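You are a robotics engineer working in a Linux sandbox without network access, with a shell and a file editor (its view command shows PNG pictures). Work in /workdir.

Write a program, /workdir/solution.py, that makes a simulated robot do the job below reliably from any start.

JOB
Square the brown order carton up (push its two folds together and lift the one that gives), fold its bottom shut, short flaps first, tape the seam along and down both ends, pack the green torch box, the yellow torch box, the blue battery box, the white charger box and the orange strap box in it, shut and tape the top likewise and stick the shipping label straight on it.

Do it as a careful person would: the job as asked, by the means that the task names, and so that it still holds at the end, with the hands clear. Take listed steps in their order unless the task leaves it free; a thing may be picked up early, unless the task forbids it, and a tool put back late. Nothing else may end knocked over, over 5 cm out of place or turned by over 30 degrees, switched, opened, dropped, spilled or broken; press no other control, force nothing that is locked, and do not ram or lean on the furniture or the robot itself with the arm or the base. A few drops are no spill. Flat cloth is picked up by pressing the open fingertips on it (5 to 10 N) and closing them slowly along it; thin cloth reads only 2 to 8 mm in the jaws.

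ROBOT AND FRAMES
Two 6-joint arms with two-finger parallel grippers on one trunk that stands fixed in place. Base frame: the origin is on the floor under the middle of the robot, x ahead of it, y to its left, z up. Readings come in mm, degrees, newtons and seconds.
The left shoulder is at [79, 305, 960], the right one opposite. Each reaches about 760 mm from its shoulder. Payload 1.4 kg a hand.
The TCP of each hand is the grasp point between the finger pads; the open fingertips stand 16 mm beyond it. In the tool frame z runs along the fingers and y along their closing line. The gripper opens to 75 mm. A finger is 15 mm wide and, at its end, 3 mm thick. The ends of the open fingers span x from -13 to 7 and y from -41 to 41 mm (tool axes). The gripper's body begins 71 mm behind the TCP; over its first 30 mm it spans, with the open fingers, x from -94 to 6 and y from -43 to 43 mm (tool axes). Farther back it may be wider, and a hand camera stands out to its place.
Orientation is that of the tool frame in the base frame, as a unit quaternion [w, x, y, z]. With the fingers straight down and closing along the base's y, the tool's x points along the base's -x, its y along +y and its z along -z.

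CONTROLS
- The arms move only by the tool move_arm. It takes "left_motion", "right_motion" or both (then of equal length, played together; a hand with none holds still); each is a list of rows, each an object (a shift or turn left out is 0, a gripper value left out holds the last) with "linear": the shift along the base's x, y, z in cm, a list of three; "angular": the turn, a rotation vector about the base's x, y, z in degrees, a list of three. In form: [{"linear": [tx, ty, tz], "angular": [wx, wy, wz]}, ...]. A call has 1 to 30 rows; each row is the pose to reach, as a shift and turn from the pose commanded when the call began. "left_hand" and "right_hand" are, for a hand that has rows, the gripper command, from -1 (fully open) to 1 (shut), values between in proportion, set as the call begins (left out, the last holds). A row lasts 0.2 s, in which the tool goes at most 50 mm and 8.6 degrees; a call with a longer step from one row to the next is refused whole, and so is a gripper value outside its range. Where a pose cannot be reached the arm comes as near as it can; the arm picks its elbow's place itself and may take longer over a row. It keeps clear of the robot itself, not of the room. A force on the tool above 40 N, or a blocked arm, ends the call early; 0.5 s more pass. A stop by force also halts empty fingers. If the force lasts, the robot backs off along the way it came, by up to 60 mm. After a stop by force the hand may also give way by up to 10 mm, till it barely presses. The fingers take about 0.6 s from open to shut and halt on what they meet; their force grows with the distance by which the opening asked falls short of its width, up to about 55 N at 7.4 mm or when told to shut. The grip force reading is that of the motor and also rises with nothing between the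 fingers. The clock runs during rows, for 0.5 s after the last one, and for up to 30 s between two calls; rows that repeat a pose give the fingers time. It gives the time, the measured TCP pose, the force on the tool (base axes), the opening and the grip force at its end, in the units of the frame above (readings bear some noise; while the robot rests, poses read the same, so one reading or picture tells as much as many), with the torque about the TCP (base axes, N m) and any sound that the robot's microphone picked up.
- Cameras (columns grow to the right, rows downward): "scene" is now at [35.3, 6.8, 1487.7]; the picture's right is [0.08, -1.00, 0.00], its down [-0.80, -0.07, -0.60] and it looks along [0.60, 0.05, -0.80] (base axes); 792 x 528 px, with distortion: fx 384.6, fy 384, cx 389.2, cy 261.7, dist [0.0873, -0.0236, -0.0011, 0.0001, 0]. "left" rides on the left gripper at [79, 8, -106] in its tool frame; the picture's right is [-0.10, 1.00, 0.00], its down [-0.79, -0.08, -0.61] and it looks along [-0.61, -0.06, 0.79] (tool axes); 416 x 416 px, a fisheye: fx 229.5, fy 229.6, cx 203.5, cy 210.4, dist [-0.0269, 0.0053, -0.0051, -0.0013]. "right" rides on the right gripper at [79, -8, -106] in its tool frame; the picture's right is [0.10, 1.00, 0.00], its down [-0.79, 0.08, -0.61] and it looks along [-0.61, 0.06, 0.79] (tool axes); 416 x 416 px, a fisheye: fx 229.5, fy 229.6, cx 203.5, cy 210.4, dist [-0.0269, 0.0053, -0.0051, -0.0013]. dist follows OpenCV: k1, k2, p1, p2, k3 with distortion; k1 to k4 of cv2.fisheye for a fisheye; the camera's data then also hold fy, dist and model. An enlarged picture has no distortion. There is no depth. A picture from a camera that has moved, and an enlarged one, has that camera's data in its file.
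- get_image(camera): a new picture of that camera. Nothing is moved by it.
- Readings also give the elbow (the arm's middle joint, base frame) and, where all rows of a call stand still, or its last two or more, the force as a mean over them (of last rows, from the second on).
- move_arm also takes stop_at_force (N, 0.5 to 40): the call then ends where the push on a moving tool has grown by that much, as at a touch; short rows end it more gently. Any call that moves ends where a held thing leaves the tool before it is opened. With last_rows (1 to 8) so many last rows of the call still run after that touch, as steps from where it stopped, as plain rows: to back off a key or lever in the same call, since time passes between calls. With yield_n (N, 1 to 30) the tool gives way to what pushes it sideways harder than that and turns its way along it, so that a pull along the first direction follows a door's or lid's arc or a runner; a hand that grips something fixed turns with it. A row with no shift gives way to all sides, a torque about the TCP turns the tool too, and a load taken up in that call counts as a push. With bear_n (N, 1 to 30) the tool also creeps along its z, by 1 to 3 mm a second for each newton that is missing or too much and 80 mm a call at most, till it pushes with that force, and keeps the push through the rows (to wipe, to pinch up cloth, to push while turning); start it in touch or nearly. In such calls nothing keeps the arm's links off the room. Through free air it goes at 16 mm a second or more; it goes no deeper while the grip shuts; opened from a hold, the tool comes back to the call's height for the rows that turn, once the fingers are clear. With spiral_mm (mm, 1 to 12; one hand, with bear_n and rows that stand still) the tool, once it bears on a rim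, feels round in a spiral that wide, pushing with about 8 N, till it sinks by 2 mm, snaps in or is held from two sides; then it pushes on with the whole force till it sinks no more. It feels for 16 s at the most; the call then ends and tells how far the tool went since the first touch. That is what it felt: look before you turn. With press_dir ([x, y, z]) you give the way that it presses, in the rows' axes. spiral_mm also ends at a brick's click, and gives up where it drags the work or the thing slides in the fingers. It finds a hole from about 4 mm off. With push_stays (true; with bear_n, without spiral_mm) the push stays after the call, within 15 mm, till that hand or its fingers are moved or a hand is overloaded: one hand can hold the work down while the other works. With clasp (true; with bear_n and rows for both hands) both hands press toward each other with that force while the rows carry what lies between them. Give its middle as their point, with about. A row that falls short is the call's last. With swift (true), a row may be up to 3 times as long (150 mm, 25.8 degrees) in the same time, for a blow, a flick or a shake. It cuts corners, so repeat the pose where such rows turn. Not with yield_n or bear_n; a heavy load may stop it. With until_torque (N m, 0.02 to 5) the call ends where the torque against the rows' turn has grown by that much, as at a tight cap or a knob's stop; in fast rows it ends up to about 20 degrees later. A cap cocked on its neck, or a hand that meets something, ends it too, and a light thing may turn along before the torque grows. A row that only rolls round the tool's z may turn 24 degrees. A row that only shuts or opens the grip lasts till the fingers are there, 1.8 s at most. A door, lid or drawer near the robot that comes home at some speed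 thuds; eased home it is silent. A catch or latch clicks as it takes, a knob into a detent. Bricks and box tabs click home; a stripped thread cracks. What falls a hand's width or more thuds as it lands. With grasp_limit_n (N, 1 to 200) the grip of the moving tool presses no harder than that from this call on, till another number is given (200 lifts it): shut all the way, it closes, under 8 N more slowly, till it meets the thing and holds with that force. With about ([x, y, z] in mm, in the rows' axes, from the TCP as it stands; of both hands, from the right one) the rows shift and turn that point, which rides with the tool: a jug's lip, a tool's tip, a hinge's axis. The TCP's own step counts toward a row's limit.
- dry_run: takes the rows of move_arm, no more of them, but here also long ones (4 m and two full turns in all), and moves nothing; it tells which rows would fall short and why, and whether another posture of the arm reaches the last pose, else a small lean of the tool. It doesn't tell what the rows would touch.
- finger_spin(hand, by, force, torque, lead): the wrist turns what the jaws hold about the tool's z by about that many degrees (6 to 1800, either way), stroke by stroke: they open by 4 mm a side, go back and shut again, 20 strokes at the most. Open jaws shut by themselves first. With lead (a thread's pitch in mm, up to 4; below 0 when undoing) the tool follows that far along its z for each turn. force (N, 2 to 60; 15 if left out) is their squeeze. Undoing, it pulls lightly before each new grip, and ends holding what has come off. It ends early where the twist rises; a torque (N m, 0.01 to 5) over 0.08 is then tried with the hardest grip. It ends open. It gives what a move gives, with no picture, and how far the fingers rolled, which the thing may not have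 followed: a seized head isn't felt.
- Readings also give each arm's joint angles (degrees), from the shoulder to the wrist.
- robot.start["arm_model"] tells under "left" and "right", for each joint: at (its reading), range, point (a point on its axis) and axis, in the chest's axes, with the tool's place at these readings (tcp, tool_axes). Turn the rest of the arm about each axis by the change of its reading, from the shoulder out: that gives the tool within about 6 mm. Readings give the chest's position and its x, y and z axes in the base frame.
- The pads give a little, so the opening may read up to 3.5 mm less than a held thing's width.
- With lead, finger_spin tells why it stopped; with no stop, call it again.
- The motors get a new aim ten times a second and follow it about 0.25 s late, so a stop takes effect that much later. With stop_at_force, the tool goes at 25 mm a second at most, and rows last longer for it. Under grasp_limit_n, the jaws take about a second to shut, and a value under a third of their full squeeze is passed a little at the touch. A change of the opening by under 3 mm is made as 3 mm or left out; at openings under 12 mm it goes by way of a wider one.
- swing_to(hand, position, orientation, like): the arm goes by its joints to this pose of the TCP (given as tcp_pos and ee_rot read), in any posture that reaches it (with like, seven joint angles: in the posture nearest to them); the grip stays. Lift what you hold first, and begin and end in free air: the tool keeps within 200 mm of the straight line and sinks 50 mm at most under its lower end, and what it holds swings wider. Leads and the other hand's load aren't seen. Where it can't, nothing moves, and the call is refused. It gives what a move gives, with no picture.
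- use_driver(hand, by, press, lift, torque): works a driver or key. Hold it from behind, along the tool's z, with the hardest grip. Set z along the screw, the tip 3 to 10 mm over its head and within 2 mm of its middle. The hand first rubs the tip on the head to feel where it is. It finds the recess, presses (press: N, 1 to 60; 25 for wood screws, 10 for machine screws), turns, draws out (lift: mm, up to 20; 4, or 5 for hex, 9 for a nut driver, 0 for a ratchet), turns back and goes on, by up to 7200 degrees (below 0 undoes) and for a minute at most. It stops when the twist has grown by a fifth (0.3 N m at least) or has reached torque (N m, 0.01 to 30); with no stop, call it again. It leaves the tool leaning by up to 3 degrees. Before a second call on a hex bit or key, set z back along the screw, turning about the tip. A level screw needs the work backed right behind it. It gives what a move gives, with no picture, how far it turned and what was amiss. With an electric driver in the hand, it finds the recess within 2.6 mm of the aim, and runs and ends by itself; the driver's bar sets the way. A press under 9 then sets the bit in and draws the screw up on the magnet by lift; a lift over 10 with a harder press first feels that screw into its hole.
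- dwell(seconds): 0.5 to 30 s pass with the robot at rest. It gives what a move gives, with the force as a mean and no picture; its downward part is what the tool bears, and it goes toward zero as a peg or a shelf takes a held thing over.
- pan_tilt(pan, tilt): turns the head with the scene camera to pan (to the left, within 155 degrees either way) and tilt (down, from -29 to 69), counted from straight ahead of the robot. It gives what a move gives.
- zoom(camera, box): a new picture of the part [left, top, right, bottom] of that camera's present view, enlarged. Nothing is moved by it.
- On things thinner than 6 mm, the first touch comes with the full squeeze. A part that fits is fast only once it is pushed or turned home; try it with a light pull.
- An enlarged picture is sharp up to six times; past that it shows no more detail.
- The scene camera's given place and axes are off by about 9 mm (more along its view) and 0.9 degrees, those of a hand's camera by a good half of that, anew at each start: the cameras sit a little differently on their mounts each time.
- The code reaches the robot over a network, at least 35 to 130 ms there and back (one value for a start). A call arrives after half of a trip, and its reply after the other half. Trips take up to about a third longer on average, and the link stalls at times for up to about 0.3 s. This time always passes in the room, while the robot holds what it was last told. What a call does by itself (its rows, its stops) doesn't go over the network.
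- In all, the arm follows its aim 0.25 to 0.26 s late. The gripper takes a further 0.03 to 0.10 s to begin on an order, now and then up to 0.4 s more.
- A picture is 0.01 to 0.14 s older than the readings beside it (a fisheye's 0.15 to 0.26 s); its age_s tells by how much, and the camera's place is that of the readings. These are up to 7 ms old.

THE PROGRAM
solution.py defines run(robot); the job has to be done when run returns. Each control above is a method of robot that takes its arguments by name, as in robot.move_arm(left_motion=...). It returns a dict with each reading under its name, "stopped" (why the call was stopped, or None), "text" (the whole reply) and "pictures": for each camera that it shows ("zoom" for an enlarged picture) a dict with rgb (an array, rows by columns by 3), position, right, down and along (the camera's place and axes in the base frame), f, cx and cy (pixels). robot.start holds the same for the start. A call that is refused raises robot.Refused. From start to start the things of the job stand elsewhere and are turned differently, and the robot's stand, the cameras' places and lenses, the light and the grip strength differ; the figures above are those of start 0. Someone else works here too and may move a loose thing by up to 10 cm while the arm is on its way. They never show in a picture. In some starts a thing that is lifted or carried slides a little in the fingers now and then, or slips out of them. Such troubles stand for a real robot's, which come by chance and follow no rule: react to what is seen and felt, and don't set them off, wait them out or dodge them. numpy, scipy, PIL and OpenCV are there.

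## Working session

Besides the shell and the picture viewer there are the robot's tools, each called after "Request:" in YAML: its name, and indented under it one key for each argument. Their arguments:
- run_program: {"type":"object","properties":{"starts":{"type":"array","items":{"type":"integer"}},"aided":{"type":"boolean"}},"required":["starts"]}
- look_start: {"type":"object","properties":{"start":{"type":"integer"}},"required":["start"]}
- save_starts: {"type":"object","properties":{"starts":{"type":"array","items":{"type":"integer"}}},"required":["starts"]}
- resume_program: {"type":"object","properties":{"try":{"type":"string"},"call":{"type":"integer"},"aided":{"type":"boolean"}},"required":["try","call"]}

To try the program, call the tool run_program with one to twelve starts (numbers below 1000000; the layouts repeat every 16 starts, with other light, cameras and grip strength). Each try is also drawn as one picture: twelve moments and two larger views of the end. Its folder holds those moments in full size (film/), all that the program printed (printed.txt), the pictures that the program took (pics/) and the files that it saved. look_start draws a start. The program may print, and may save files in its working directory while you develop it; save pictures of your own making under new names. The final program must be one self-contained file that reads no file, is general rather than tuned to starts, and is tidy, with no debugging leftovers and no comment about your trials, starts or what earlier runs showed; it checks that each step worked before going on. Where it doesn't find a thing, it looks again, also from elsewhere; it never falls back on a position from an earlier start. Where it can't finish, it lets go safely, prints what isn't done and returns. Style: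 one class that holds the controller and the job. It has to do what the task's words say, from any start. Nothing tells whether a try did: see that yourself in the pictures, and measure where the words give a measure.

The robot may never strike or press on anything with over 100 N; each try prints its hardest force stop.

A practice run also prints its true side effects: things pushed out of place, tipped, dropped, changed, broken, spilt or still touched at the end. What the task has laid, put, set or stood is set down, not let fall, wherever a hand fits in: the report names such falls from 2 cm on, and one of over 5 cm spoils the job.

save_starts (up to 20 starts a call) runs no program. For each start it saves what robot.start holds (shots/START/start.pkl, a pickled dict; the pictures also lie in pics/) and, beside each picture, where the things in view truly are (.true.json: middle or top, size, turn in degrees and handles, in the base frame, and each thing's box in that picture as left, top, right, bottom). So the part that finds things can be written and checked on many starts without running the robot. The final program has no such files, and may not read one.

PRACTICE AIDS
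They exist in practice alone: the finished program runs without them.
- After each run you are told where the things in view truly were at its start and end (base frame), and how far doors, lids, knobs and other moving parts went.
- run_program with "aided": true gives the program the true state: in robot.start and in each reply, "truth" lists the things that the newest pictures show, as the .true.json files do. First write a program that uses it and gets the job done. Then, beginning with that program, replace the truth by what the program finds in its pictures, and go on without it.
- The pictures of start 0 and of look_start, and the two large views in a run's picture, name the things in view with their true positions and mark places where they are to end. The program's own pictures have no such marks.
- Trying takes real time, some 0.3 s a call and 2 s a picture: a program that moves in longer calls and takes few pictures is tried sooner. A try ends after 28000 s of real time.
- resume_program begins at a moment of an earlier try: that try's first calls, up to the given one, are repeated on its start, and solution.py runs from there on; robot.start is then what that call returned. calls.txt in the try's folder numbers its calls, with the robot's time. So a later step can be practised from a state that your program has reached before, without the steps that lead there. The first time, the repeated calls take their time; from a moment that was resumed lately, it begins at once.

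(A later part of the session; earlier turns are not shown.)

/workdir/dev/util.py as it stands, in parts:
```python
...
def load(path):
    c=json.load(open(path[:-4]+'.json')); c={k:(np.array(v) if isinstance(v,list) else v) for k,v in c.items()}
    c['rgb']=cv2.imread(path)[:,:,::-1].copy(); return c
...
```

```bash
cd /workdir && cat dev/kin.py dev/ctl.py dev/common.py dev/mk.py
```

```text
import numpy as np, cv2, pickle, base64, json
from scipy.spatial.transform import Rotation
np.set_printoptions(precision=1, suppress=True, linewidth=200)
TABLE = 740.0
X, Y, Z = np.eye(3)
SIDE = {'left': 1.0, 'right': -1.0}
LOW = np.array([-148.0, -88.0, 2.0, -88.0, 2.0, -118.0])
HIGH = np.array([173.0, 118.0, 175.0, 88.0, 178.0, 118.0])
WRIST_TO_TCP = np.array([44.0, 0.0, 166.3])

def vec(*a): return np.array(a, float)
def unit(v): return np.asarray(v, float) / np.linalg.norm(v)
def rot(axis, deg): return Rotation.from_rotvec(unit(axis) * np.radians(deg)).as_matrix()
def rotvec(R): return np.degrees(Rotation.from_matrix(R).as_rotvec())
def from_rotvec(v): return Rotation.from_rotvec(np.radians(v)).as_matrix()
def frame(z, x):
    z = unit(z); x = unit(np.asarray(x, float) - z * np.dot(x, z))
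    return np.column_stack([x, np.cross(z, x), z])
def pose(p, R=np.eye(3)):
    T = np.eye(4); T[:3, :3] = R; T[:3, 3] = p
    return T
def inv(T): return pose(-T[:3, :3].T @ T[:3, 3], T[:3, :3].T)
def apply(T, p): return np.asarray(p, float) @ T[:3, :3].T + T[:3, 3]
def shifted(T, d): return pose(T[:3, 3] + d, T[:3, :3])
def blend(A, B, t):
    return pose(A[:3, 3] + t * (B[:3, 3] - A[:3, 3]), from_rotvec(t * rotvec(B[:3, :3] @ A[:3, :3].T)) @ A[:3, :3])
def gap(A, B):
    return np.linalg.norm(A[:3, 3] - B[:3, 3]), np.linalg.norm(rotvec(B[:3, :3] @ A[:3, :3].T))

def chain(hand, q):
    s = -SIDE[hand]
    R = rot(Z, s * q[0]); p = vec(60, 300 * SIDE[hand], 960) + R @ vec(20, 0, 0); pts = [p]
    for a, link in zip(q[1:4], (vec(0, 0, 264), vec(-60, 0, 245), vec(0, 0, 74))):
        R = R @ rot(Y, a); p = p + R @ link; pts.append(p)
    R = R @ rot(X, s * (q[4] - 90)) @ rot(Z, s * q[5])
    return pts, pose(p + R @ WRIST_TO_TCP, R)
def fk(hand, q): return chain(hand, q)[1]
def ik(hand, T):
    """joint angles and the least distance (deg) from a joint's end; negative where out of reach"""
    s = -SIDE[hand]; R = T[:3, :3]
    w = T[:3, 3] - R @ WRIST_TO_TCP - vec(60, 300 * SIDE[hand], 960)
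    yaw = np.arctan2(w[1], w[0]); c, n = np.cos(yaw), np.sin(yaw)
    M = np.array([[c, n, 0], [-n, c, 0], [0, 0, 1]]) @ R
    side = -np.arcsin(np.clip(M[1, 2], -1, 1)); pitch = np.arctan2(M[0, 2], M[2, 2])
    if pitch < -1.2: pitch += 2 * np.pi
    roll = np.arctan2(M[1, 0], M[1, 1])
    r, h = np.hypot(w[0], w[1]) - 20 - 74 * np.sin(pitch), w[2] - 74 * np.cos(pitch)
    a, b, off = 264.0, np.hypot(60, 245), np.arctan2(60, 245)
    d = np.hypot(r, h); cb = (d * d - a * a - b * b) / (2 * a * b)
    bend = np.arccos(np.clip(cb, -1, 1))
    q2 = np.arctan2(r, h) - np.arctan2(b * np.sin(bend), a + b * np.cos(bend))
    q3 = bend + off
    q = np.degrees([s * yaw, q2, q3, pitch - q2 - q3, np.pi / 2 + s * side, s * roll])
    return q, min((q - LOW).min(), (HIGH - q).min(), (a + b - d) * 0.7)

def project(cam, P):
    d = np.asarray(P, float) - cam['position']
    x, y, z = d @ cam['right'], d @ cam['down'], d @ cam['along']
    k = cam.get('dist')
    if cam.get('model') == 'fisheye':
        r = np.hypot(x, y) + 1e-9; t = np.arctan2(r, z); t2 = t * t
        s = t * (1 + t2 * (k[0] + t2 * (k[1] + t2 * (k[2] + t2 * k[3])))) / r
        x, y = x * s, y * s
    else:
        x, y = x / z, y / z
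        if k is not None:
            r2 = x * x + y * y; s = 1 + r2 * (k[0] + r2 * (k[1] + r2 * k[4]))
            x, y = x * s + 2 * k[2] * x * y + k[3] * (r2 + 2 * x * x), y * s + k[2] * (r2 + 2 * y * y) + 2 * k[3] * x * y
    return np.stack([cam['cx'] + cam['f'] * x, cam['cy'] + cam.get('fy', cam['f']) * y], -1)
def rays(cam, uv):
    uv = np.asarray(uv, float)
    xd, yd = (uv[..., 0] - cam['cx']) / cam['f'], (uv[..., 1] - cam['cy']) / cam.get('fy', cam['f'])
    k = cam.get('dist'); x, y, z = xd, yd, np.ones_like(xd)
    if cam.get('model') == 'fisheye':
        r = np.hypot(xd, yd) + 1e-9; t = r
        for _ in range(8):
            t2 = t * t; t = r / (1 + t2 * (k[0] + t2 * (k[1] + t2 * (k[2] + t2 * k[3]))))
        x, y, z = xd / r * np.sin(t), yd / r * np.sin(t), np.cos(t)
    elif k is not None:
        for _ in range(8):
            r2 = x * x + y * y; s = 1 + r2 * (k[0] + r2 * (k[1] + r2 * k[4]))
            x, y = (xd - 2 * k[2] * x * y - k[3] * (r2 + 2 * x * x)) / s, (yd - k[2] * (r2 + 2 * y * y) - 2 * k[3] * x * y) / s
    d = x[..., None] * cam['right'] + y[..., None] * cam['down'] + z[..., None] * cam['along']
    return d / np.linalg.norm(d, axis=-1, keepdims=True)
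def on_plane(cam, uv, z):
    d = rays(cam, uv)
    return cam['position'] + d * ((z - cam['position'][2]) / d[..., 2])[..., None]

STIFFNESS = np.array([80.0, 80.0, 80.0, 10.0, 10.0, 10.0])
def joint_axes(hand, q):
    s = -SIDE[hand]; pts, T = chain(hand, q)
    R1 = rot(Z, s * q[0]); R4 = R1 @ rot(Y, q[1] + q[2] + q[3])
    axes = [s * Z, R1[:, 1], R1[:, 1], R1[:, 1], s * R4[:, 0], s * T[:3, 2]]
    return np.array(axes), np.array([vec(60, 300 * SIDE[hand], 960), pts[0], pts[1], pts[2], pts[3], pts[3]])
def loaded(hand, T, *pushes):
    """the pose to command so that the tool rests at T while it gives each (force, point) to the world"""
    q = ik(hand, T)[0]; axes, pts = joint_axes(hand, q)
    tau = sum(np.einsum('ij,ij->i', axes, np.cross(np.asarray(p) - pts, F)) for F, p in pushes) / 1000
    return fk(hand, q + np.degrees(tau / STIFFNESS))
HANDS = ('left', 'right')
class Ctl:
    def __init__(self, robot, state=None):
        self.robot = robot; self.calls = 0; self.truth = {}; self.verbose = True
        self.now = dict(robot.start)
        self.aim = {}
        if state:
            self.__dict__.update(pickle.loads(base64.b64decode(state)))
        else:
            self.note(robot.start)
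            self.aim = {h: self.tool(h) for h in HANDS}
    def save(self, tag=None):
        d = {k: v for k, v in self.__dict__.items() if k != 'robot'}
        d['now'] = {k: v for k, v in self.now.items() if k not in ('pictures',)}
        pickle.dump(d, open('state_%d.pkl' % self.calls, 'wb'))
        if tag is not None: print('== STATE', self.calls, tag)
    def note(self, r):
        self.now.update({k: v for k, v in r.items() if k != 'pictures'})
        for t in r.get('truth') or []: self.truth[t['name'].replace('brown order ', '')] = dict(t, call=self.calls)
    def call(self, name, **k):
        self.save(); self.calls += 1
        r = getattr(self.robot, name)(**k); self.note(r)
        return r
    def tool(self, h):
        w, x, y, z = self.now[h + '_ee_rot']
        return pose(self.now[h + '_tcp_pos'], Rotation.from_quat([x, y, z, w]).as_matrix())
    def joints(self, h): return np.delete(np.array(self.now[h + '_joint angles'], float), 2)
    def force(self, h): return np.array(self.now[h + '_ft_force'], float)
    def width(self, h): return self.now[h + '_grip_width']
    def push(self, h, P=None):
        q = self.joints(h); d = np.radians(ik(h, self.aim[h])[0] - q) * STIFFNESS; axes, pts = joint_axes(h, q)
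        J = np.cross(axes, (self.tool(h)[:3, 3] if P is None else P) - pts) / 1000; w = np.array([1, 1, 1, 3, 3, 3.])[:, None]
        return np.linalg.lstsq(J * w, d * w[:, 0], rcond=None)[0]
    def show(self, hands, tag=''):
        for h in hands:
            T, A = self.tool(h), self.aim[h]
            print('#%d %s %s p' % (self.calls, tag, h[0]), T[:3, 3], 'e', T[:3, 3] - A[:3, 3], 'F', self.force(h), 'P', self.push(h),
                  'w', self.width(h), 'q', self.joints(h).round().astype(int))
    def play(self, rows, grip=None, tag='', **opts):
        """rows: {hand: [poses]}"""
        n = len(next(iter(rows.values())))
        for i in range(0, n, 30):
            k = dict(opts)
            for h, ps in rows.items():
                A = self.aim[h]
                k[h + '_motion'] = [{'linear': ((T[:3, 3] - A[:3, 3]) / 10).tolist(), 'angular': rotvec(T[:3, :3] @ A[:3, :3].T).tolist()} for T in ps[i:i + 30]]
                if grip and h in grip: k[h + '_hand'] = float(np.clip(1 - grip[h] / 37.5, -1, 1))
            r = self.call('move_arm', **k)
            short = [key for key in r if 'out of reach' in key]
            extra = [l for l in r['text'].split('\n') if not any(l.startswith(a) for a in ('clock', 'left_', 'right_', 'chest', 'head', 'left joints', 'right joints'))]
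            if extra: print('   !', extra)
            if r['stopped'] or short:
                print('   STOPPED', r['stopped'])
                for h in rows: self.aim[h] = self.tool(h)
                self.show(rows, tag)
                return False
            for h, ps in rows.items(): self.aim[h] = ps[min(i + 30, n) - 1]
        if self.verbose: self.show(rows, tag)
        return True
    def go(self, left=None, right=None, step=40.0, turn=7.0, rest=1, **opts):
        ways = {h: (w if isinstance(w, list) else [w]) for h, w in (('left', left), ('right', right)) if w is not None}
        rows = {h: [] for h in ways}; at = {h: self.aim[h] for h in ways}
        for i in range(max(len(w) for w in ways.values())):
            to = {h: w[min(i, len(w) - 1)] for h, w in ways.items()}
            n = max(1, int(np.ceil(max(max(gap(at[h], to[h])[0] / step, gap(at[h], to[h])[1] / turn) for h in ways) - 1e-6)))
            for h in ways: rows[h] += [blend(at[h], to[h], (j + 1) / n) for j in range(n)]
            at = to
        for h in ways:
            rows[h] += [rows[h][-1]] * rest
            m = min(ik(h, T)[1] for T in rows[h])
            if m < 1: print('   margin', h, m)
        return self.play(rows, **opts)
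    def arc(self, h, T, start=None, step=35.0, turn=6.5):
        """poses along a straight line in joint space"""
        A = self.aim[h] if start is None else start
        a = ik(h, A)[0]; b = ik(h, T)[0] if np.ndim(T) == 2 else np.array(T, float)
        ps = [fk(h, a + (b - a) * t) for t in np.linspace(0, 1, 21)]
        n = max(1, int(np.ceil(20 * max(max(gap(p, q)[0] / step, gap(p, q)[1] / turn) for p, q in zip(ps, ps[1:])))))
        return [fk(h, a + (b - a) * (i + 1) / n) for i in range(n)]
    def grip(self, left=None, right=None, rest=4, **opts):
        g = {h: w for h, w in (('left', left), ('right', right)) if w is not None}
        return self.play({h: [self.aim[h]] * rest for h in g}, grip=g, **opts)
    def look(self, camera='scene'):
        p = self.call('get_image', camera=camera)['pictures'][camera]
        if camera == 'scene': self.head = {k: v for k, v in p.items() if k != 'rgb'}
        print('#%d picture %s' % (self.calls, camera))
        return p
    def close_up(self, P, radius, tag=''):
        cam = self.head; u, v = project(cam, P); w = max(66, radius * cam['f'] / np.dot(np.array(P) - cam['position'], cam['along']))
        u = np.clip(u, w, 792 - w); v = np.clip(v, w * 2 / 3, 528 - w * 2 / 3)
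        p = self.call('zoom', camera='scene', box=[int(u - w), int(v - w * 2 / 3), int(u + w), int(v + w * 2 / 3)])['pictures']['zoom']
        if self.verbose: print('#%d zoom %s' % (self.calls, tag))
        return p
    def zoom(self, camera, box):
        p = self.call('zoom', camera=camera, box=box)['pictures']['zoom']; print('#%d zoom %s' % (self.calls, camera)); return p
    def tell(self, *words):
        for n, t in self.truth.items():
            if t['call'] == self.calls and any(w in n for w in words):
                print('     T', n, {k: v for k, v in t.items() if k not in ('name', 'call', 'moves', 'shut_open', 'box')})
    def angles(self):
        print('     A', ', '.join('%s %g' % (''.join(w[0] if w != 'back' else 'k' for w in n.split()[1:]), t['now']) for n, t in sorted(self.truth.items()) if t['call'] == self.calls and 'now' in t),
              [(t.get('centre', t.get('top')), t.get('yaw'), t.get('tilt'), t['size']) for n, t in self.truth.items() if t['call'] == self.calls and n in ('carton',)])
PARK={h:fk(h,[-45,0,88,80,90,-20]) for h in HANDS}
def tip_pose(tip,R,y=0.0,x=-3.0): return pose(np.asarray(tip)-R@vec(x,y,16),R)
def settle(c,h,T,n=2,tol=1.0,axes=(1,1,1)):
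    for _ in range(n):
        e=(T[:3,3]-c.tool(h)[:3,3])*np.array(axes)
        if np.linalg.norm(e)<tol: break
        c.go(**{h:shifted(c.aim[h],e)},rest=2)
ROLLER=vec(141.5,-50.5,0)
def gunpose(P,t,delta,n=-Z):
    g=n*np.cos(np.radians(delta))-t*np.sin(np.radians(delta)); gz=unit(np.cross(g,-t*np.cos(np.radians(delta))-n*np.sin(np.radians(delta)))); R=np.column_stack([g,np.cross(gz,g),gz])
    return pose(P-R@ROLLER,R)
def hand_cam(c,h):
    T=c.tool(h); s=SIDE[h]; R=T[:3,:3]
    return dict(position=apply(T,[79,8*s,-106]),right=R@unit([-0.1*s,1,0]),down=R@unit([-0.79,-0.08*s,-0.61]),along=R@unit([-0.61,-0.06*s,0.79]),f=229.5,cx=203.5,cy=210.4,model='fisheye',dist=[-0.0269,0.0053,-0.0051,-0.0013])
def hand_zoom(c,h,P,radius,tag=''):
    cam=hand_cam(c,h); u,v=project(cam,P); w=np.clip(radius*229.5/np.linalg.norm(P-cam['position']),35,200)
    u=np.clip(u,w,416-w); v=np.clip(v,w,416-w)
    return c.zoom(h,[int(u-w),int(v-w),int(u+w),int(v+w)])
def carton_frame(c):
    ins=c.truth['carton inside']; yaw=(ins['yaw']+180)%180-90
    C=pose(vec(*ins['top'][:2],740),rot(Z,yaw)); return shifted(C,C[:3,0]*42)
def clasp_pose(h,W,phi=55,half=127,off=(0,0,0)):
    s=SIDE[h]; f=np.radians(phi); R=frame([np.cos(f),-s*np.sin(f),0],[-np.sin(f),-s*np.cos(f),0])
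    return W@pose(vec(0,s*half,0)+off-R@vec(7,0,16),R)
def tips(c,h): return apply(c.tool(h),[7,0,16])
def body(c):
    """centre and axes of the wall box from truth (x: bottom->top, y: right->left, z: front->back)"""
    t=c.truth; return {n[7:]:(t[n].get('centre'),t[n].get('now')) for n in t if t[n]['call']==c.calls and (n.endswith('wall') or n=='carton')}
def clasped(W,F,phi=55,gap=0,half=127):
    out={}
    for h in HANDS:
        s=SIDE[h]; T=clasp_pose(h,W,phi,half+gap)
        out[h]=loaded(h,T,(-s*F*W[:3,1]+Z*0.6*(F>0),apply(T,[7,0,16])))
    return out
def seq(ps): return {h:[p[h] for p in ps] for h in HANDS}
def square(c,yc=0):
    c.go(left=c.arc('left',PARK['left']),right=c.arc('right',PARK['right']),grip={'left':0,'right':0})
    c.look()
    C=carton_frame(c); RC=C[:3,:3]; mid=apply(C,[0,-120,60]); lean=rot(Y,-20); shift=(yc-C[1,3])/RC[1,1]
    def both(F,a,t=None,tl=None,dy=0,down=0,up=10,d=12):
        if t is None: t=np.interp(a,[30,55,100,125],[8,0,-15,-20]); tl=np.interp(a,[30,55,100,125],[20,30,50,62])
        fold=vec(0,dy-127-180*np.cos(np.radians(a)),4+180*np.sin(np.radians(a))); u=unit(vec(0,dy+127,4)-fold); R=rot(X,t)@lean@frame(-Z,-X)
        T=C@pose(fold+R@vec(-4,-5,d-16),R)
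        tip=apply(C,[0,dy+129,up]); L1=tip_pose(tip,RC@rot(X,-tl)@lean@frame(-Z,-X),x=6)
        return dict(left=loaded('left',L1,(RC@(-F*u*vec(1,1,0.3)+vec(0,0,-down)),tip)),right=loaded('right',T,(RC@(F*u+vec(0,0,0.6 if a>2 else -1)),apply(C,fold))))
    low=lambda F,a,t,tl,down=2.5: both(F,a,t,tl,0,down,0,9)
    def see(tag):
        c.close_up(mid*vec(1,0.3,1),350); t=c.truth; print('>>',tag,t['carton left wall']['now'],t['carton back wall']['now'],end='; ')
    b=low(0,2,8,8,0); L0=shifted(b['left'],RC@vec(0,18,0)); R0=shifted(b['right'],RC@vec(0,-16,0))
    c.go(left=c.arc('left',shifted(L0,vec(0,0,80))),right=c.arc('right',shifted(R0,vec(0,0,80))))
    c.go(left=[shifted(L0,vec(0,0,20)),shifted(L0,vec(0,0,-2))],right=[shifted(R0,vec(0,0,20)),shifted(R0,vec(0,0,-2))],step=10,rest=2)
    c.go(**low(8,2,8,10),step=8,rest=2)
    c.go(**seq([low(8,8,10,12),low(10,22,12,20)]),step=8,rest=1)
    for F in (18,22,26,30):
        ok=c.go(**low(F,22,12,20),step=8,rest=3); see(F)
        if not ok or c.truth['carton back wall']['now']<172: break
    c.go(**low(6,28,10,20),step=12,rest=2)
    c.go(**seq([both(4,45,up=0),both(4,55,up=7),both(4,70,dy=shift/2,up=7),both(4,85,dy=shift),both(4,100,dy=shift),both(4,115,dy=shift),both(4,127,dy=shift)]),step=10,rest=2); c.call('dwell',seconds=10); see('over')
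    c.go(**seq([both(0,a,dy=shift) for a in (110,95,80,65)]),step=15,rest=2); see('back')
    c.go(left=shifted(c.aim['left'],vec(0,30,60)),right=shifted(c.aim['right'],vec(0,-40,20)),rest=2); see('free')
def away(c):
    c.save(); c.robot.pan_tilt(pan=150,tilt=-29)
def pinch_pose(h,W,p,depth=30,half=125,e=0,yaw=0):
    f=np.radians(p); R=rot(Z,-SIDE[h]*yaw)@frame([np.cos(f),0,-np.sin(f)],[-np.sin(f),0,-np.cos(f)])
    return W@pose(vec(-138+depth,SIDE[h]*half,e),R)
def face_pose(h,W,phi=25,half=128,w=75):
    s=SIDE[h]; f=np.radians(phi); R=frame([np.cos(f),-s*np.sin(f),0],[0,0,-1])
    tip=vec(0,s*half,0); side=np.sign(R[:,1]@vec(0,-s,0))
    return W@pose(tip-R@vec(1,side*(w/2+3),16),R), apply(W,tip)
def faced(W,F,phi=25,gap=0,half=127,w=75):
    out={}
    for h in HANDS:
        T,tip=face_pose(h,W,phi,half+gap,w)
        out[h]=loaded(h,T,(-SIDE[h]*F*W[:3,1]+Z*0.6*(F>0),tip))
    return out
def flaps(c,end='bottom'):
    t=c.truth; return {n.split()[1]:t[n]['now'] for n in t if n.endswith(end+' flap') and t[n]['call']==c.calls}
import sys, base64, os
# usage: mk.py exp.py [state.pkl]
d=os.path.dirname(os.path.abspath(__file__))
src=''.join(open(os.path.join(d,f)).read()+'\n' for f in ('kin.py','ctl.py'))
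if os.path.exists(d+'/common.py'): src+=open(d+'/common.py').read()+'\n'
st='None'
if len(sys.argv)>2: st=repr(base64.b64encode(open(sys.argv[2],'rb').read()).decode())
src+='STATE = '+st+'\n'+open(sys.argv[1]).read()
open('/workdir/solution.py','w').write(src)
compile(src,'s','exec')
```

```bash
cd /workdir && cat dev/e14.py dev/e15.py dev/e5.py dev/e6.py dev/e10.py; cat dev/sheet.py dev/util.py; ls runs/012_start8/pics runs/040_start9/pics start0/pics
```

```text
def run(robot):
    c=Ctl(robot,STATE); c.verbose=False
    P=vec(405.1,2.4,834); W=lambda P,p,yaw=5: pose(P,rot(Z,yaw)@rot(Y,p)); F=6; p0=25
    def see(t):
        c.close_up(vec(400,0,900),300); b=body(c); k=c.truth['carton left wall']; ax=k['axis']
        print('>>',c.calls,t,b.get('left wall'),b.get('right wall'),'pitch %.0f yaw %.0f'%(np.degrees(np.arctan2(ax[2],np.hypot(ax[0],ax[1]))),np.degrees(np.arctan2(-ax[1],-ax[0]))),c.push('left'),c.push('right'))
    g=faced(W(P+vec(0,0,40),p0+20),0,gap=30)
    c.go(left=c.arc('left',g['left']),right=c.arc('right',g['right']),grip={'left':75,'right':75})
    c.go(**faced(W(P,p0),0,gap=8),step=15,rest=1)
    c.go(**faced(W(P,p0),F),step=8,rest=2); see('clasp')
    P=vec(385,0,834+85)
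    c.go(**faced(W(P,p0,0),F),step=15,rest=1); see('up')
    for p in (15,45,70,88): c.go(**faced(W(P,p0+p,0),F),step=10,turn=5,rest=1); see(p)
    c.go(**faced(W(vec(385,0,880),p0+90,0),F),step=8,turn=5,rest=2); see('down')
    c.go(**faced(W(vec(385,0,880),p0+90,0),0,gap=20),step=8,turn=5,rest=2); see('free')
    c.save()
def run(robot):
    c=Ctl(robot,STATE); c.verbose=False
    C=pose([377,-2.5,927],rot(Z,2.5))
    def see(t):
        c.close_up(vec(380,0,950),300); b=body(c); print('>>',c.calls,t,flaps(c),b.get('left wall'),b.get('back wall'),c.push('left'),c.push('right'),apply(c.tool('left'),[1,0,16]))
    def short(a,r=73,up=0):
        o={}
        for h in HANDS:
            s=SIDE[h]; f=np.radians(a); R=rot(X,-s*22)@rot(Y,-12)@frame(-Z,-X)
            o[h]=C@tip_pose(vec(-10,s*(125-r*np.sin(f)+5*np.cos(f)),r*np.cos(f)+5*np.sin(f)+up),R,x=1)
        return o
    c.go(left=shifted(c.aim['left'],vec(0,20,60)),right=shifted(c.aim['right'],vec(0,-20,60)))
    g=short(-35); c.go(left=c.arc('left',g['left']),right=c.arc('right',g['right']),grip={'left':0,'right':0})
    c.go(**seq([short(a) for a in range(-20,46,15)]),step=15,rest=1); see(40)
    c.go(**seq([short(a) for a in (55,70,85,95)]),step=15,rest=1); see(95)
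    for a in (105,115,125,135): c.go(**short(a),step=15,rest=1); see(a)
    c.call('dwell',seconds=10)
    c.go(**seq([short(a) for a in (115,95,75,55,35)]),step=15,rest=1); see('back')
    c.call('dwell',seconds=10); see('later')
    c.save()
def run(robot):
    c=Ctl(robot,STATE)
    c.go(left=c.arc('left',PARK['left']),right=c.arc('right',PARK['right']))
    c.look()
    g=c.truth['red tape gun']; G=pose(g['centre'],rot(Z,g['yaw']))
    H=pose([-52,-17,-6],rot(Y,-25)@frame(-Z,-X))
    T=G@H; up=shifted(T,vec(0,0,80))
    c.go(right=c.arc('right',up),grip={'right':60})
    c.go(right=shifted(T,vec(0,0,35)),rest=2); 
    e=shifted(T,vec(0,0,35))[:3,3]-c.tool('right')[:3,3]
    c.go(right=shifted(T,e),step=15,rest=2)
    c.look('right')
    c.grip(right=0,rest=6); c.close_up(G[:3,3],220); c.tell('gun')
    c.go(right=shifted(T,vec(0,0,120)),step=15,rest=4)
    c.call('dwell',seconds=2); print(c.now['right_ft_force'],c.now['right_moment'],c.now['right_gripper_force'])
    c.close_up(G[:3,3]+vec(0,0,120),220); c.tell('gun'); print(np.round(c.tool('right')@inv(H),2)); c.look('right')
    c.save('held')
    # side view for the scene camera
    for nm,P,R in (('a',vec(470,-60,1080),rot(Z,40)@rot(Y,-35)),('b',vec(420,-60,1000),rot(Z,40)@rot(X,-60)),('c',vec(420,-100,1000),rot(Z,20)@rot(X,70))):
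        T=pose(P,R)@H; print(ik('right',T))
        if ik('right',T)[1]<1: continue
        c.go(right=c.arc('right',T),rest=3)
        Gn=c.tool('right')@inv(H)
        c.close_up(apply(Gn,[30,0,0]),200); c.tell('gun'); print(np.round(Gn,2))
        c.close_up(apply(Gn,[120,-30,0]),70)
def run(robot):
    c=Ctl(robot,STATE); c.verbose=False
    H=pose([-52,-17,-6],rot(Z,5)@rot(Y,-25)@frame(-Z,-X))
    t=-rot(Z,25)@X; mid=vec(430,30,754+12)
    def at(s,d,F=0,up=0,pull=0):
        G=gunpose(mid+t*s+Z*up,t,d)
        return loaded('right',G@H,(Z*4.5,apply(G,[12,0,0])),(-Z*F+t*pull,apply(G,ROLLER)))
    def see(tag):
        G=c.tool('right')@inv(H); P=apply(G,ROLLER); print(tag,'roller',P,'push',c.push('right',P)-Z*4.5, 'M',c.now['right_moment'])
        c.close_up(P-t*30,130)
    c.go(right=at(-40,20,8),step=10,rest=2); see('back')
    c.go(right=at(-40,20,20),step=10,rest=5); c.go(right=at(40,20,20),step=10,rest=2); see('20N')
    c.go(right=at(-40,50,12),step=10,rest=5); c.go(right=at(40,50,12),step=10,rest=2); see('d50')
    c.go(right=at(-60,68,12),step=10,rest=5); c.go(right=at(10,68,12),step=10,rest=2); see('d68')
    c.go(right=at(0,0,12),step=10,rest=5); c.go(right=at(70,0,12),step=10,rest=2); see('d0')
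    c.go(right=at(40,-25,12),step=10,rest=5); c.go(right=at(110,-25,12),step=10,rest=2); see('d-25')
def run(robot):
    c=Ctl(robot,STATE); c.verbose=False
    C=pose([413,77,740],rot(Z,-11)); RC=C[:3,:3]; mid=apply(C,[0,-120,60]); lean=rot(Y,-20)
    def both(F,inc,t,tl,down=2.5,up=0,d=9):
        a=np.radians(inc); fold=vec(0,127-434*np.cos(a),4+434*np.sin(a)); u=unit(vec(0,127,4)-fold); R=rot(X,t)@lean@frame(-Z,-X)
        T=C@pose(fold+R@vec(-4,-5,d-16),R)
        tip=apply(C,[0,129,up]); L1=tip_pose(tip,RC@rot(X,-tl)@lean@frame(-Z,-X),x=6)
        return dict(left=loaded('left',L1,(RC@(-F*u*vec(1,1,0.3)+vec(0,0,-down)),tip)),right=loaded('right',T,(RC@(F*u+vec(0,0,0.6)),apply(C,fold))))
    def see():
        c.close_up(mid,350); t=c.truth; return t['carton left wall']['now'],t['carton back wall']['centre'][2]
    for inc,t,tl in ((9,-20,20),(9,-12,20),(9,-20,35),(9,-20,5),(5,-15,20),(9,-30,20),(9,-5,20)):
        c.go(**seq([both(3,4,5,15),both(3,0.7,8,15)]),step=8,rest=3); c.go(**seq([both(5,0.7,8,15),both(5,4,8,15),both(5,inc,t,tl)]),step=8,rest=1); print((inc,t,tl),see(),end=': ')
        for F in (8,11,14,17,20,24):
            c.go(**both(F,inc,t,tl),step=8,rest=1); s=see(); print(F,s,end=' ')
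            if s[0]>4: break
        print()
import sys,glob,cv2,numpy as np
# usage: sheet.py run [cols] [width] [ids...]
run=sorted(glob.glob('/workdir/runs/%s*'%sys.argv[1]))[-1] if sys.argv[1]!='last' else sorted(glob.glob('/workdir/runs/*'))[-1]
cols=int(sys.argv[2]) if len(sys.argv)>2 else 3; W=int(sys.argv[3]) if len(sys.argv)>3 else 500
fs=sorted(glob.glob(run+'/pics/*.png'),key=lambda f:int(f.split('/')[-1].split('_')[0]))
num=lambda f:int(f.split('/')[-1].split('_')[0])
if len(sys.argv)>4:
    keep=[]
    for a in sys.argv[4:]:
        if '-' in a: lo,hi=map(int,a.split('-')); keep+=[f for f in fs if lo<=num(f)<=hi]
        else: keep+=[f for f in fs if num(f)==int(a)]
    fs=keep
else: fs=[f for f in fs if num(f)>0]
H=W*2//3; ims=[]
for f in fs:
    im=cv2.imread(f); s=min(W/im.shape[1],H/im.shape[0]); im=cv2.resize(im,None,fx=s,fy=s,interpolation=cv2.INTER_AREA)
    c=np.zeros((H,W,3),np.uint8); c[:im.shape[0],:im.shape[1]]=im[:H,:W]
    cv2.putText(c,f.split('/')[-1][:-4],(3,14),0,0.5,(0,255,255),1); ims.append(c)
while len(ims)%cols: ims.append(np.zeros((H,W,3),np.uint8))
cv2.imwrite('/workdir/tmp/s.png',np.vstack([np.hstack(ims[i:i+cols]) for i in range(0,len(ims),cols)]))
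print(run,len(fs))
import sys; sys.path.insert(0,'/workdir/dev')
from kin import *
import glob
def load(path):
    c=json.load(open(path[:-4]+'.json')); c={k:(np.array(v) if isinstance(v,list) else v) for k,v in c.items()}
    c['rgb']=cv2.imread(path)[:,:,::-1].copy(); return c
def ortho(cam,T,xr,yr,res=0.25):
    """picture of plane z=0 of frame T: x up, y left"""
    xs=np.arange(xr[1],xr[0],-res); ys=np.arange(yr[1],yr[0],-res)
    P=np.stack(list(np.meshgrid(xs,ys,indexing='ij'))+[np.zeros((len(xs),len(ys)))],-1)
    uv=project(cam,apply(T,P)).astype(np.float32)
    return cv2.remap(cam['rgb'],uv[...,0],uv[...,1],cv2.INTER_CUBIC)
def grid(im,xr,yr,res,step=20):
    im=im.copy()
    for x in range(int(np.ceil(xr[0]/step))*step,int(xr[1]),step):
        v=int((xr[1]-x)/res); im[v:v+1,::3]=(0,255,0); cv2.putText(im,str(x),(0,v),0,0.4,(255,255,0))
    for y in range(int(np.ceil(yr[0]/step))*step,int(yr[1]),step):
        u=int((yr[1]-y)/res); im[::3,u:u+1]=(0,255,0); cv2.putText(im,str(y),(u,10),0,0.4,(255,255,0))
    return im
def put(im,name='/workdir/tmp/s.png'): cv2.imwrite(name,np.ascontiguousarray(im[:,:,::-1]))
runs/012_start8/pics:
000_left.json
000_left.png
000_right.json
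000_right.png
000_scene.json
000_scene.png
002_scene.json
002_scene.png
007_right.json
007_right.png
009_zoom.json
009_zoom.png
013_zoom.json
013_zoom.png
014_right.json
014_right.png
017_zoom.json
017_zoom.png
018_zoom.json
018_zoom.png
020_zoom.json
020_zoom.png
021_zoom.json
021_zoom.png
024_zoom.json
024_zoom.png
025_zoom.json
025_zoom.png

runs/040_start9/pics:
063_zoom.json
063_zoom.png
068_zoom.json
068_zoom.png
070_zoom.json
070_zoom.png
073_zoom.json
073_zoom.png
075_zoom.json
075_zoom.png
077_zoom.json
077_zoom.png
079_zoom.json
079_zoom.png
083_zoom.json
083_zoom.png
086_zoom.json
086_zoom.png

start0/pics:
000_left.json
000_left.png
000_right.json
000_right.png
000_scene.json
000_scene.png
```

View /workdir/start0/pics/000_scene.png

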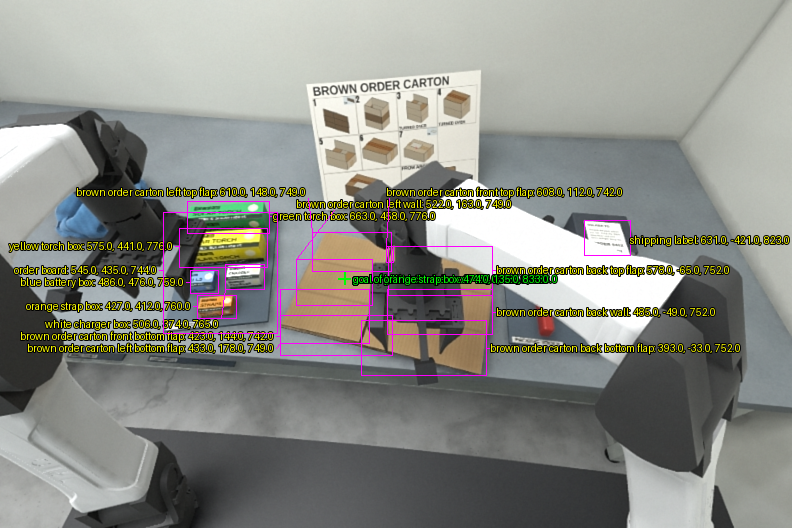

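```bash
cd /workdir && python3 dev/sheet.py 012 3 520 9 13 18 21 25 14 && cp tmp/s.png tmp/a.png; ls runs/009_start0/pics runs/002_start6/pics runs/003_start8/pics
```

```text
/workdir/runs/012_start8 6
runs/002_start6/pics:
000_left.json
000_left.png
000_right.json
000_right.png
000_scene.json
000_scene.png
002_scene.json
002_scene.png
003_zoom.json
003_zoom.png
004_zoom.json
004_zoom.png
005_zoom.json
005_zoom.png
006_zoom.json
006_zoom.png
007_zoom.json
007_zoom.png
008_zoom.json
008_zoom.png
009_zoom.json
009_zoom.png
010_zoom.json
010_zoom.png

runs/003_start8/pics:
000_left.json
000_left.png
000_right.json
000_right.png
000_scene.json
000_scene.png
002_scene.json
002_scene.png
004_right.json
004_right.png
006_zoom.json
006_zoom.png
009_right.json
009_right.png
010_zoom.json
010_zoom.png
014_zoom.json
014_zoom.png
015_zoom.json
015_zoom.png

runs/009_start0/pics:
000_left.json
000_left.png
000_right.json
000_right.png
000_scene.json
000_scene.png
002_scene.json
002_scene.png
006_zoom.json
006_zoom.png
009_zoom.json
009_zoom.png
013_zoom.json
013_zoom.png
016_zoom.json
016_zoom.png
020_zoom.json
020_zoom.png
023_zoom.json
023_zoom.png
```

View /workdir/tmp/a.png

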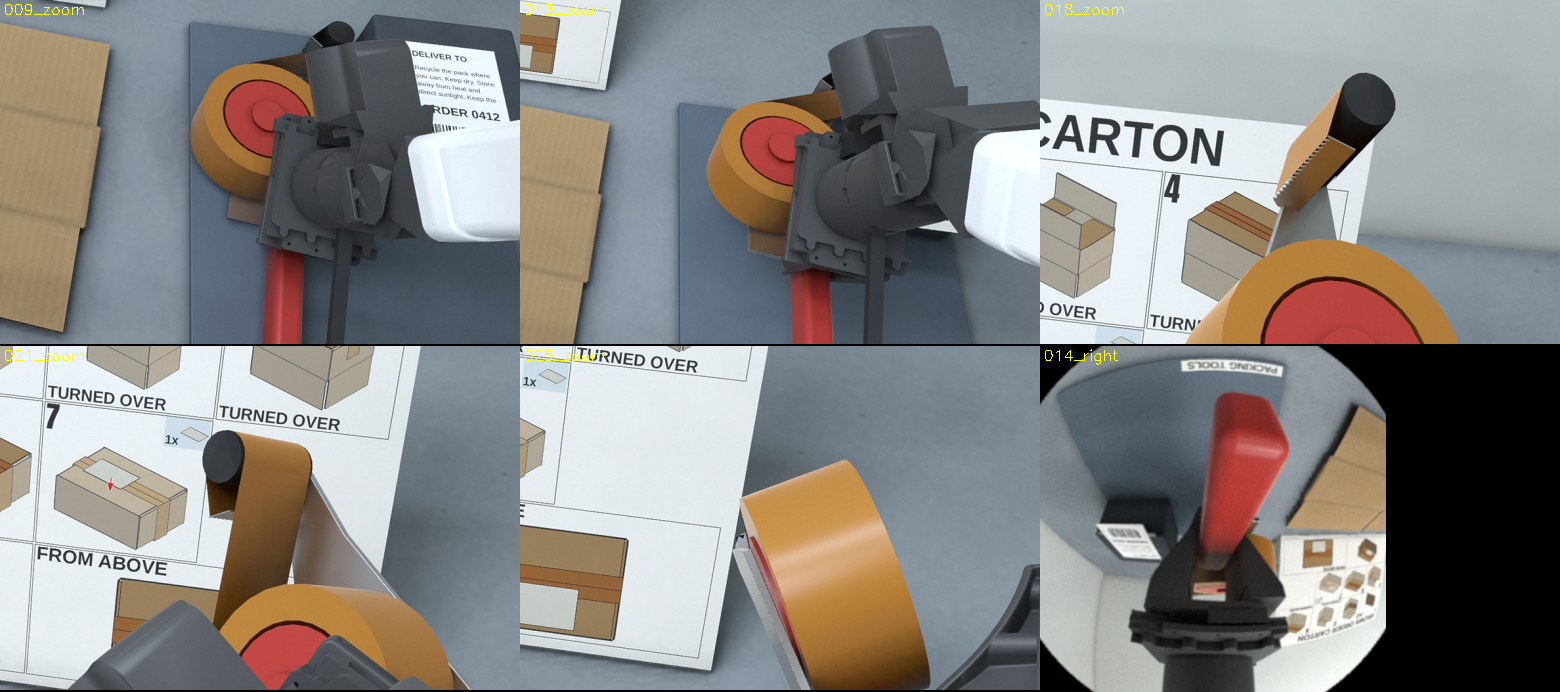

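```bash
cd /workdir && python3 dev/sheet.py 002 2 780 3 4 5 6 && cp tmp/s.png tmp/a.png
```

```text
/workdir/runs/002_start6 4
```

View /workdir/tmp/a.png

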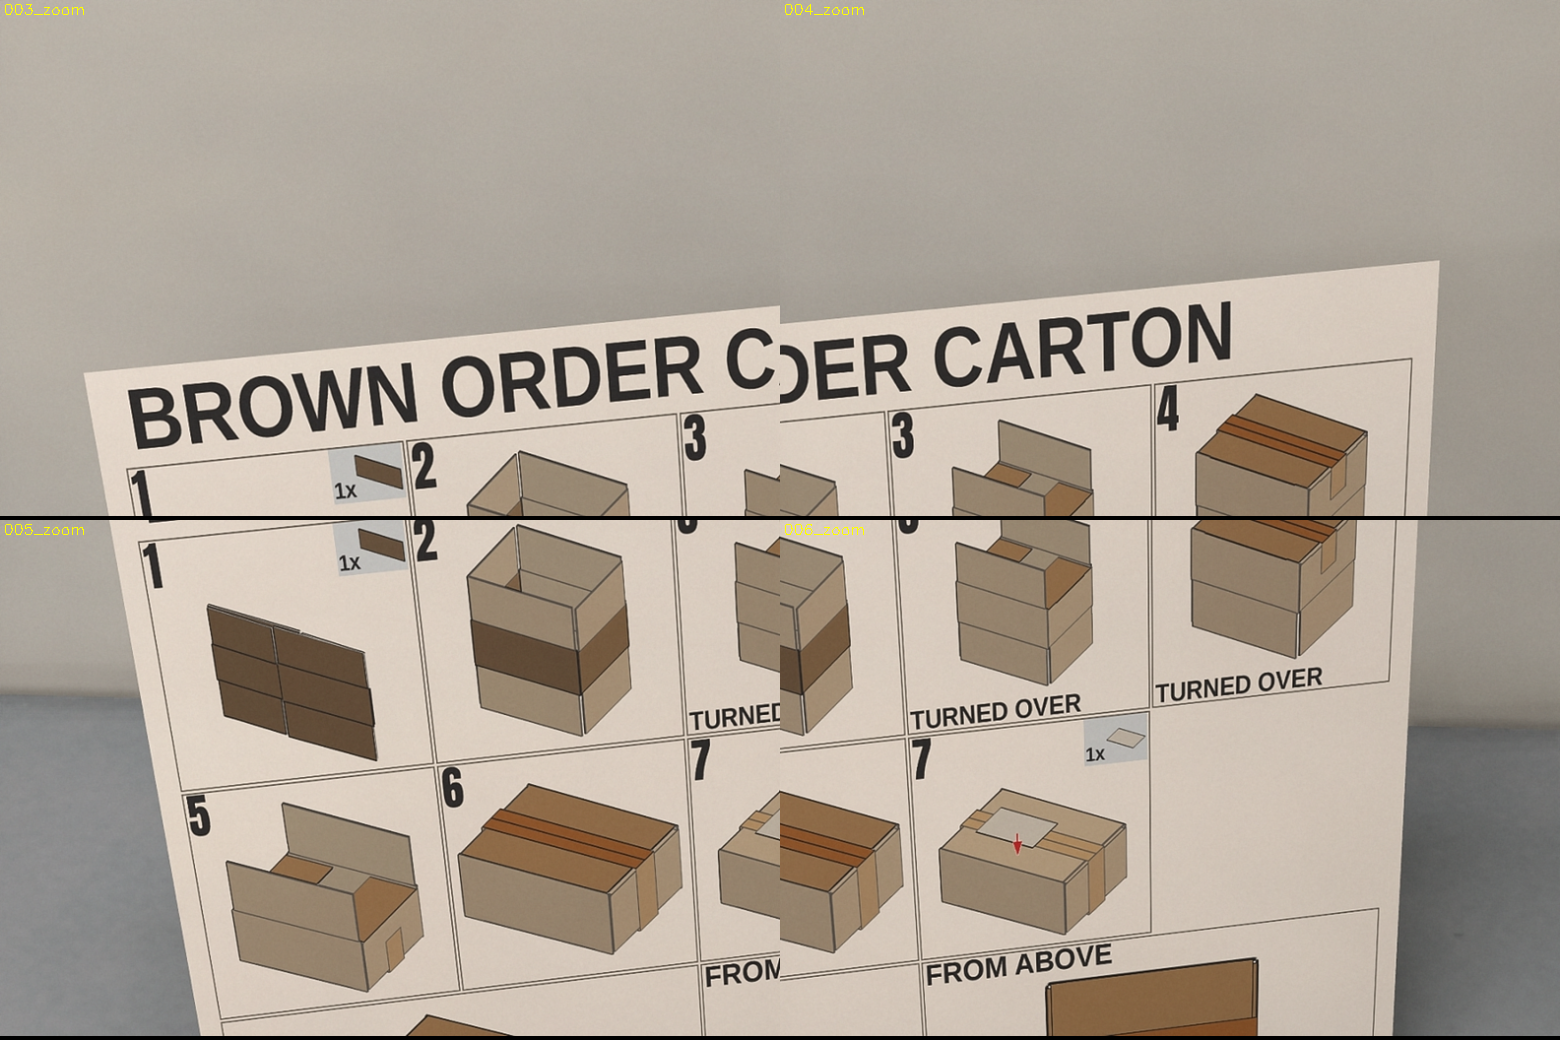

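```bash
cd /workdir && python3 dev/sheet.py 002 2 700 7 8 9 10 && cp tmp/s.png tmp/a.png; python3 - <<'E'
import json
t=json.load(open('/workdir/shots/9/pics/000_scene.true.json'))
for k in (t if isinstance(t,list) else t.get('things',t)): print(k)
E
```

```text
/workdir/runs/002_start6 4
{'name': 'brown order carton', 'centre': [399.0, 126.0, 742.0], 'size': [250.0, 96.0, 4.0], 'yaw': -87.0, 'tilt': 0, 'foot_top_z': [740.0, 743.0]}
{'name': 'green torch box', 'centre': [551.0, 375.0, 776.0], 'size': [172.0, 56.0, 56.0], 'yaw': -128.0, 'tilt': 0, 'foot_top_z': [748.0, 804.0], 'box': [209, 180, 283, 251]}
{'name': 'brown order carton inside', 'top': [357.0, 124.0, 833.0], 'size': [238.0, 168.0], 'yaw': -87.0}
{'name': 'yellow torch box', 'centre': [480.0, 431.0, 776.0], 'size': [172.0, 56.0, 56.0], 'yaw': -128.0, 'tilt': 0, 'foot_top_z': [748.0, 804.0], 'box': [172, 207, 251, 278]}
{'name': 'blue battery box', 'centre': [450.0, 521.0, 759.0], 'size': [72.0, 40.0, 22.0], 'yaw': -128.0, 'tilt': 0, 'foot_top_z': [748.0, 770.0], 'box': [149, 236, 188, 272]}
{'name': 'white charger box', 'centre': [385.0, 440.0, 765.0], 'size': [70.0, 40.0, 34.0], 'yaw': -128.0, 'tilt': 0, 'foot_top_z': [748.0, 782.0], 'box': [173, 261, 217, 301]}
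{'name': 'orange strap box', 'centre': [363.0, 524.0, 760.0], 'size': [66.0, 36.0, 24.0], 'yaw': -128.0, 'tilt': 0, 'foot_top_z': [748.0, 772.0], 'box': [130, 272, 171, 308]}
{'name': 'shipping label', 'centre': [488.0, -412.0, 823.0], 'size': [76.0, 114.0, 0.0], 'yaw': -83.0, 'tilt': 0, 'foot_top_z': [822.0, 824.0]}
{'name': 'brown order carton back bottom flap', 'centre': [314.0, -58.0, 752.0], 'handles': [[278.0, -100.0, 752.0]], 'moves': 'turns', 'axis': [0.05, -1.0, 0.0], 'pivot': [359.0, -56.0, 752.0], 'now': 0.0, 'shut_open': [90.0, 0.0], 'box': [374, 306, 503, 352]}
{'name': 'brown order carton front bottom flap', 'centre': [305.0, 122.0, 742.0], 'handles': [[266.0, 161.0, 742.0]], 'moves': 'turns', 'axis': [-0.05, 1.0, 0.0], 'pivot': [351.0, 124.0, 742.0], 'now': 0.0, 'shut_open': [90.0, 0.0], 'box': [282, 308, 407, 353]}
{'name': 'brown order carton back wall', 'centre': [407.0, -54.0, 752.0], 'moves': 'turns', 'axis': [-1.0, -0.05, 0.0], 'pivot': [413.0, -178.0, 750.0], 'now': 178.0, 'shut_open': [90.0, 0.0], 'box': [373, 266, 498, 308]}
{'name': 'brown order carton left bottom flap', 'centre': [308.0, 157.0, 749.0], 'handles': [[272.0, 126.0, 750.0]], 'moves': 'turns', 'axis': [0.05, -1.0, 0.03], 'pivot': [353.0, 159.0, 749.0], 'now': 0.0, 'shut_open': [90.0, 0.0], 'box': [281, 304, 373, 349]}
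{'name': 'order board', 'centre': [457.0, 449.0, 744.0], 'size': [210.0, 320.0, 8.0], 'yaw': -128.0, 'tilt': 0, 'foot_top_z': [740.0, 748.0], 'box': [108, 204, 294, 340]}
{'name': 'brown order carton left wall', 'centre': [397.0, 161.0, 749.0], 'moves': 'turns', 'axis': [-1.0, -0.05, 0.0], 'pivot': [402.0, 71.0, 750.0], 'now': 2.0, 'shut_open': [90.0, 0.0], 'box': [286, 267, 375, 305]}
{'name': 'brown order carton back top flap', 'centre': [501.0, -49.0, 752.0], 'handles': [[538.0, -48.0, 752.0]], 'moves': 'turns', 'axis': [-0.05, 1.0, 0.0], 'pivot': [455.0, -51.0, 752.0], 'now': 0.0, 'shut_open': [90.0, 0.0], 'box': [384, 231, 490, 266]}
{'name': 'brown order carton left top flap', 'centre': [487.0, 165.0, 749.0], 'handles': [[524.0, 167.0, 749.0]], 'moves': 'turns', 'axis': [-0.05, 1.0, -0.03], 'pivot': [442.0, 163.0, 749.0], 'now': 0.0, 'shut_open': [90.0, 0.0], 'box': [294, 232, 368, 268]}
```

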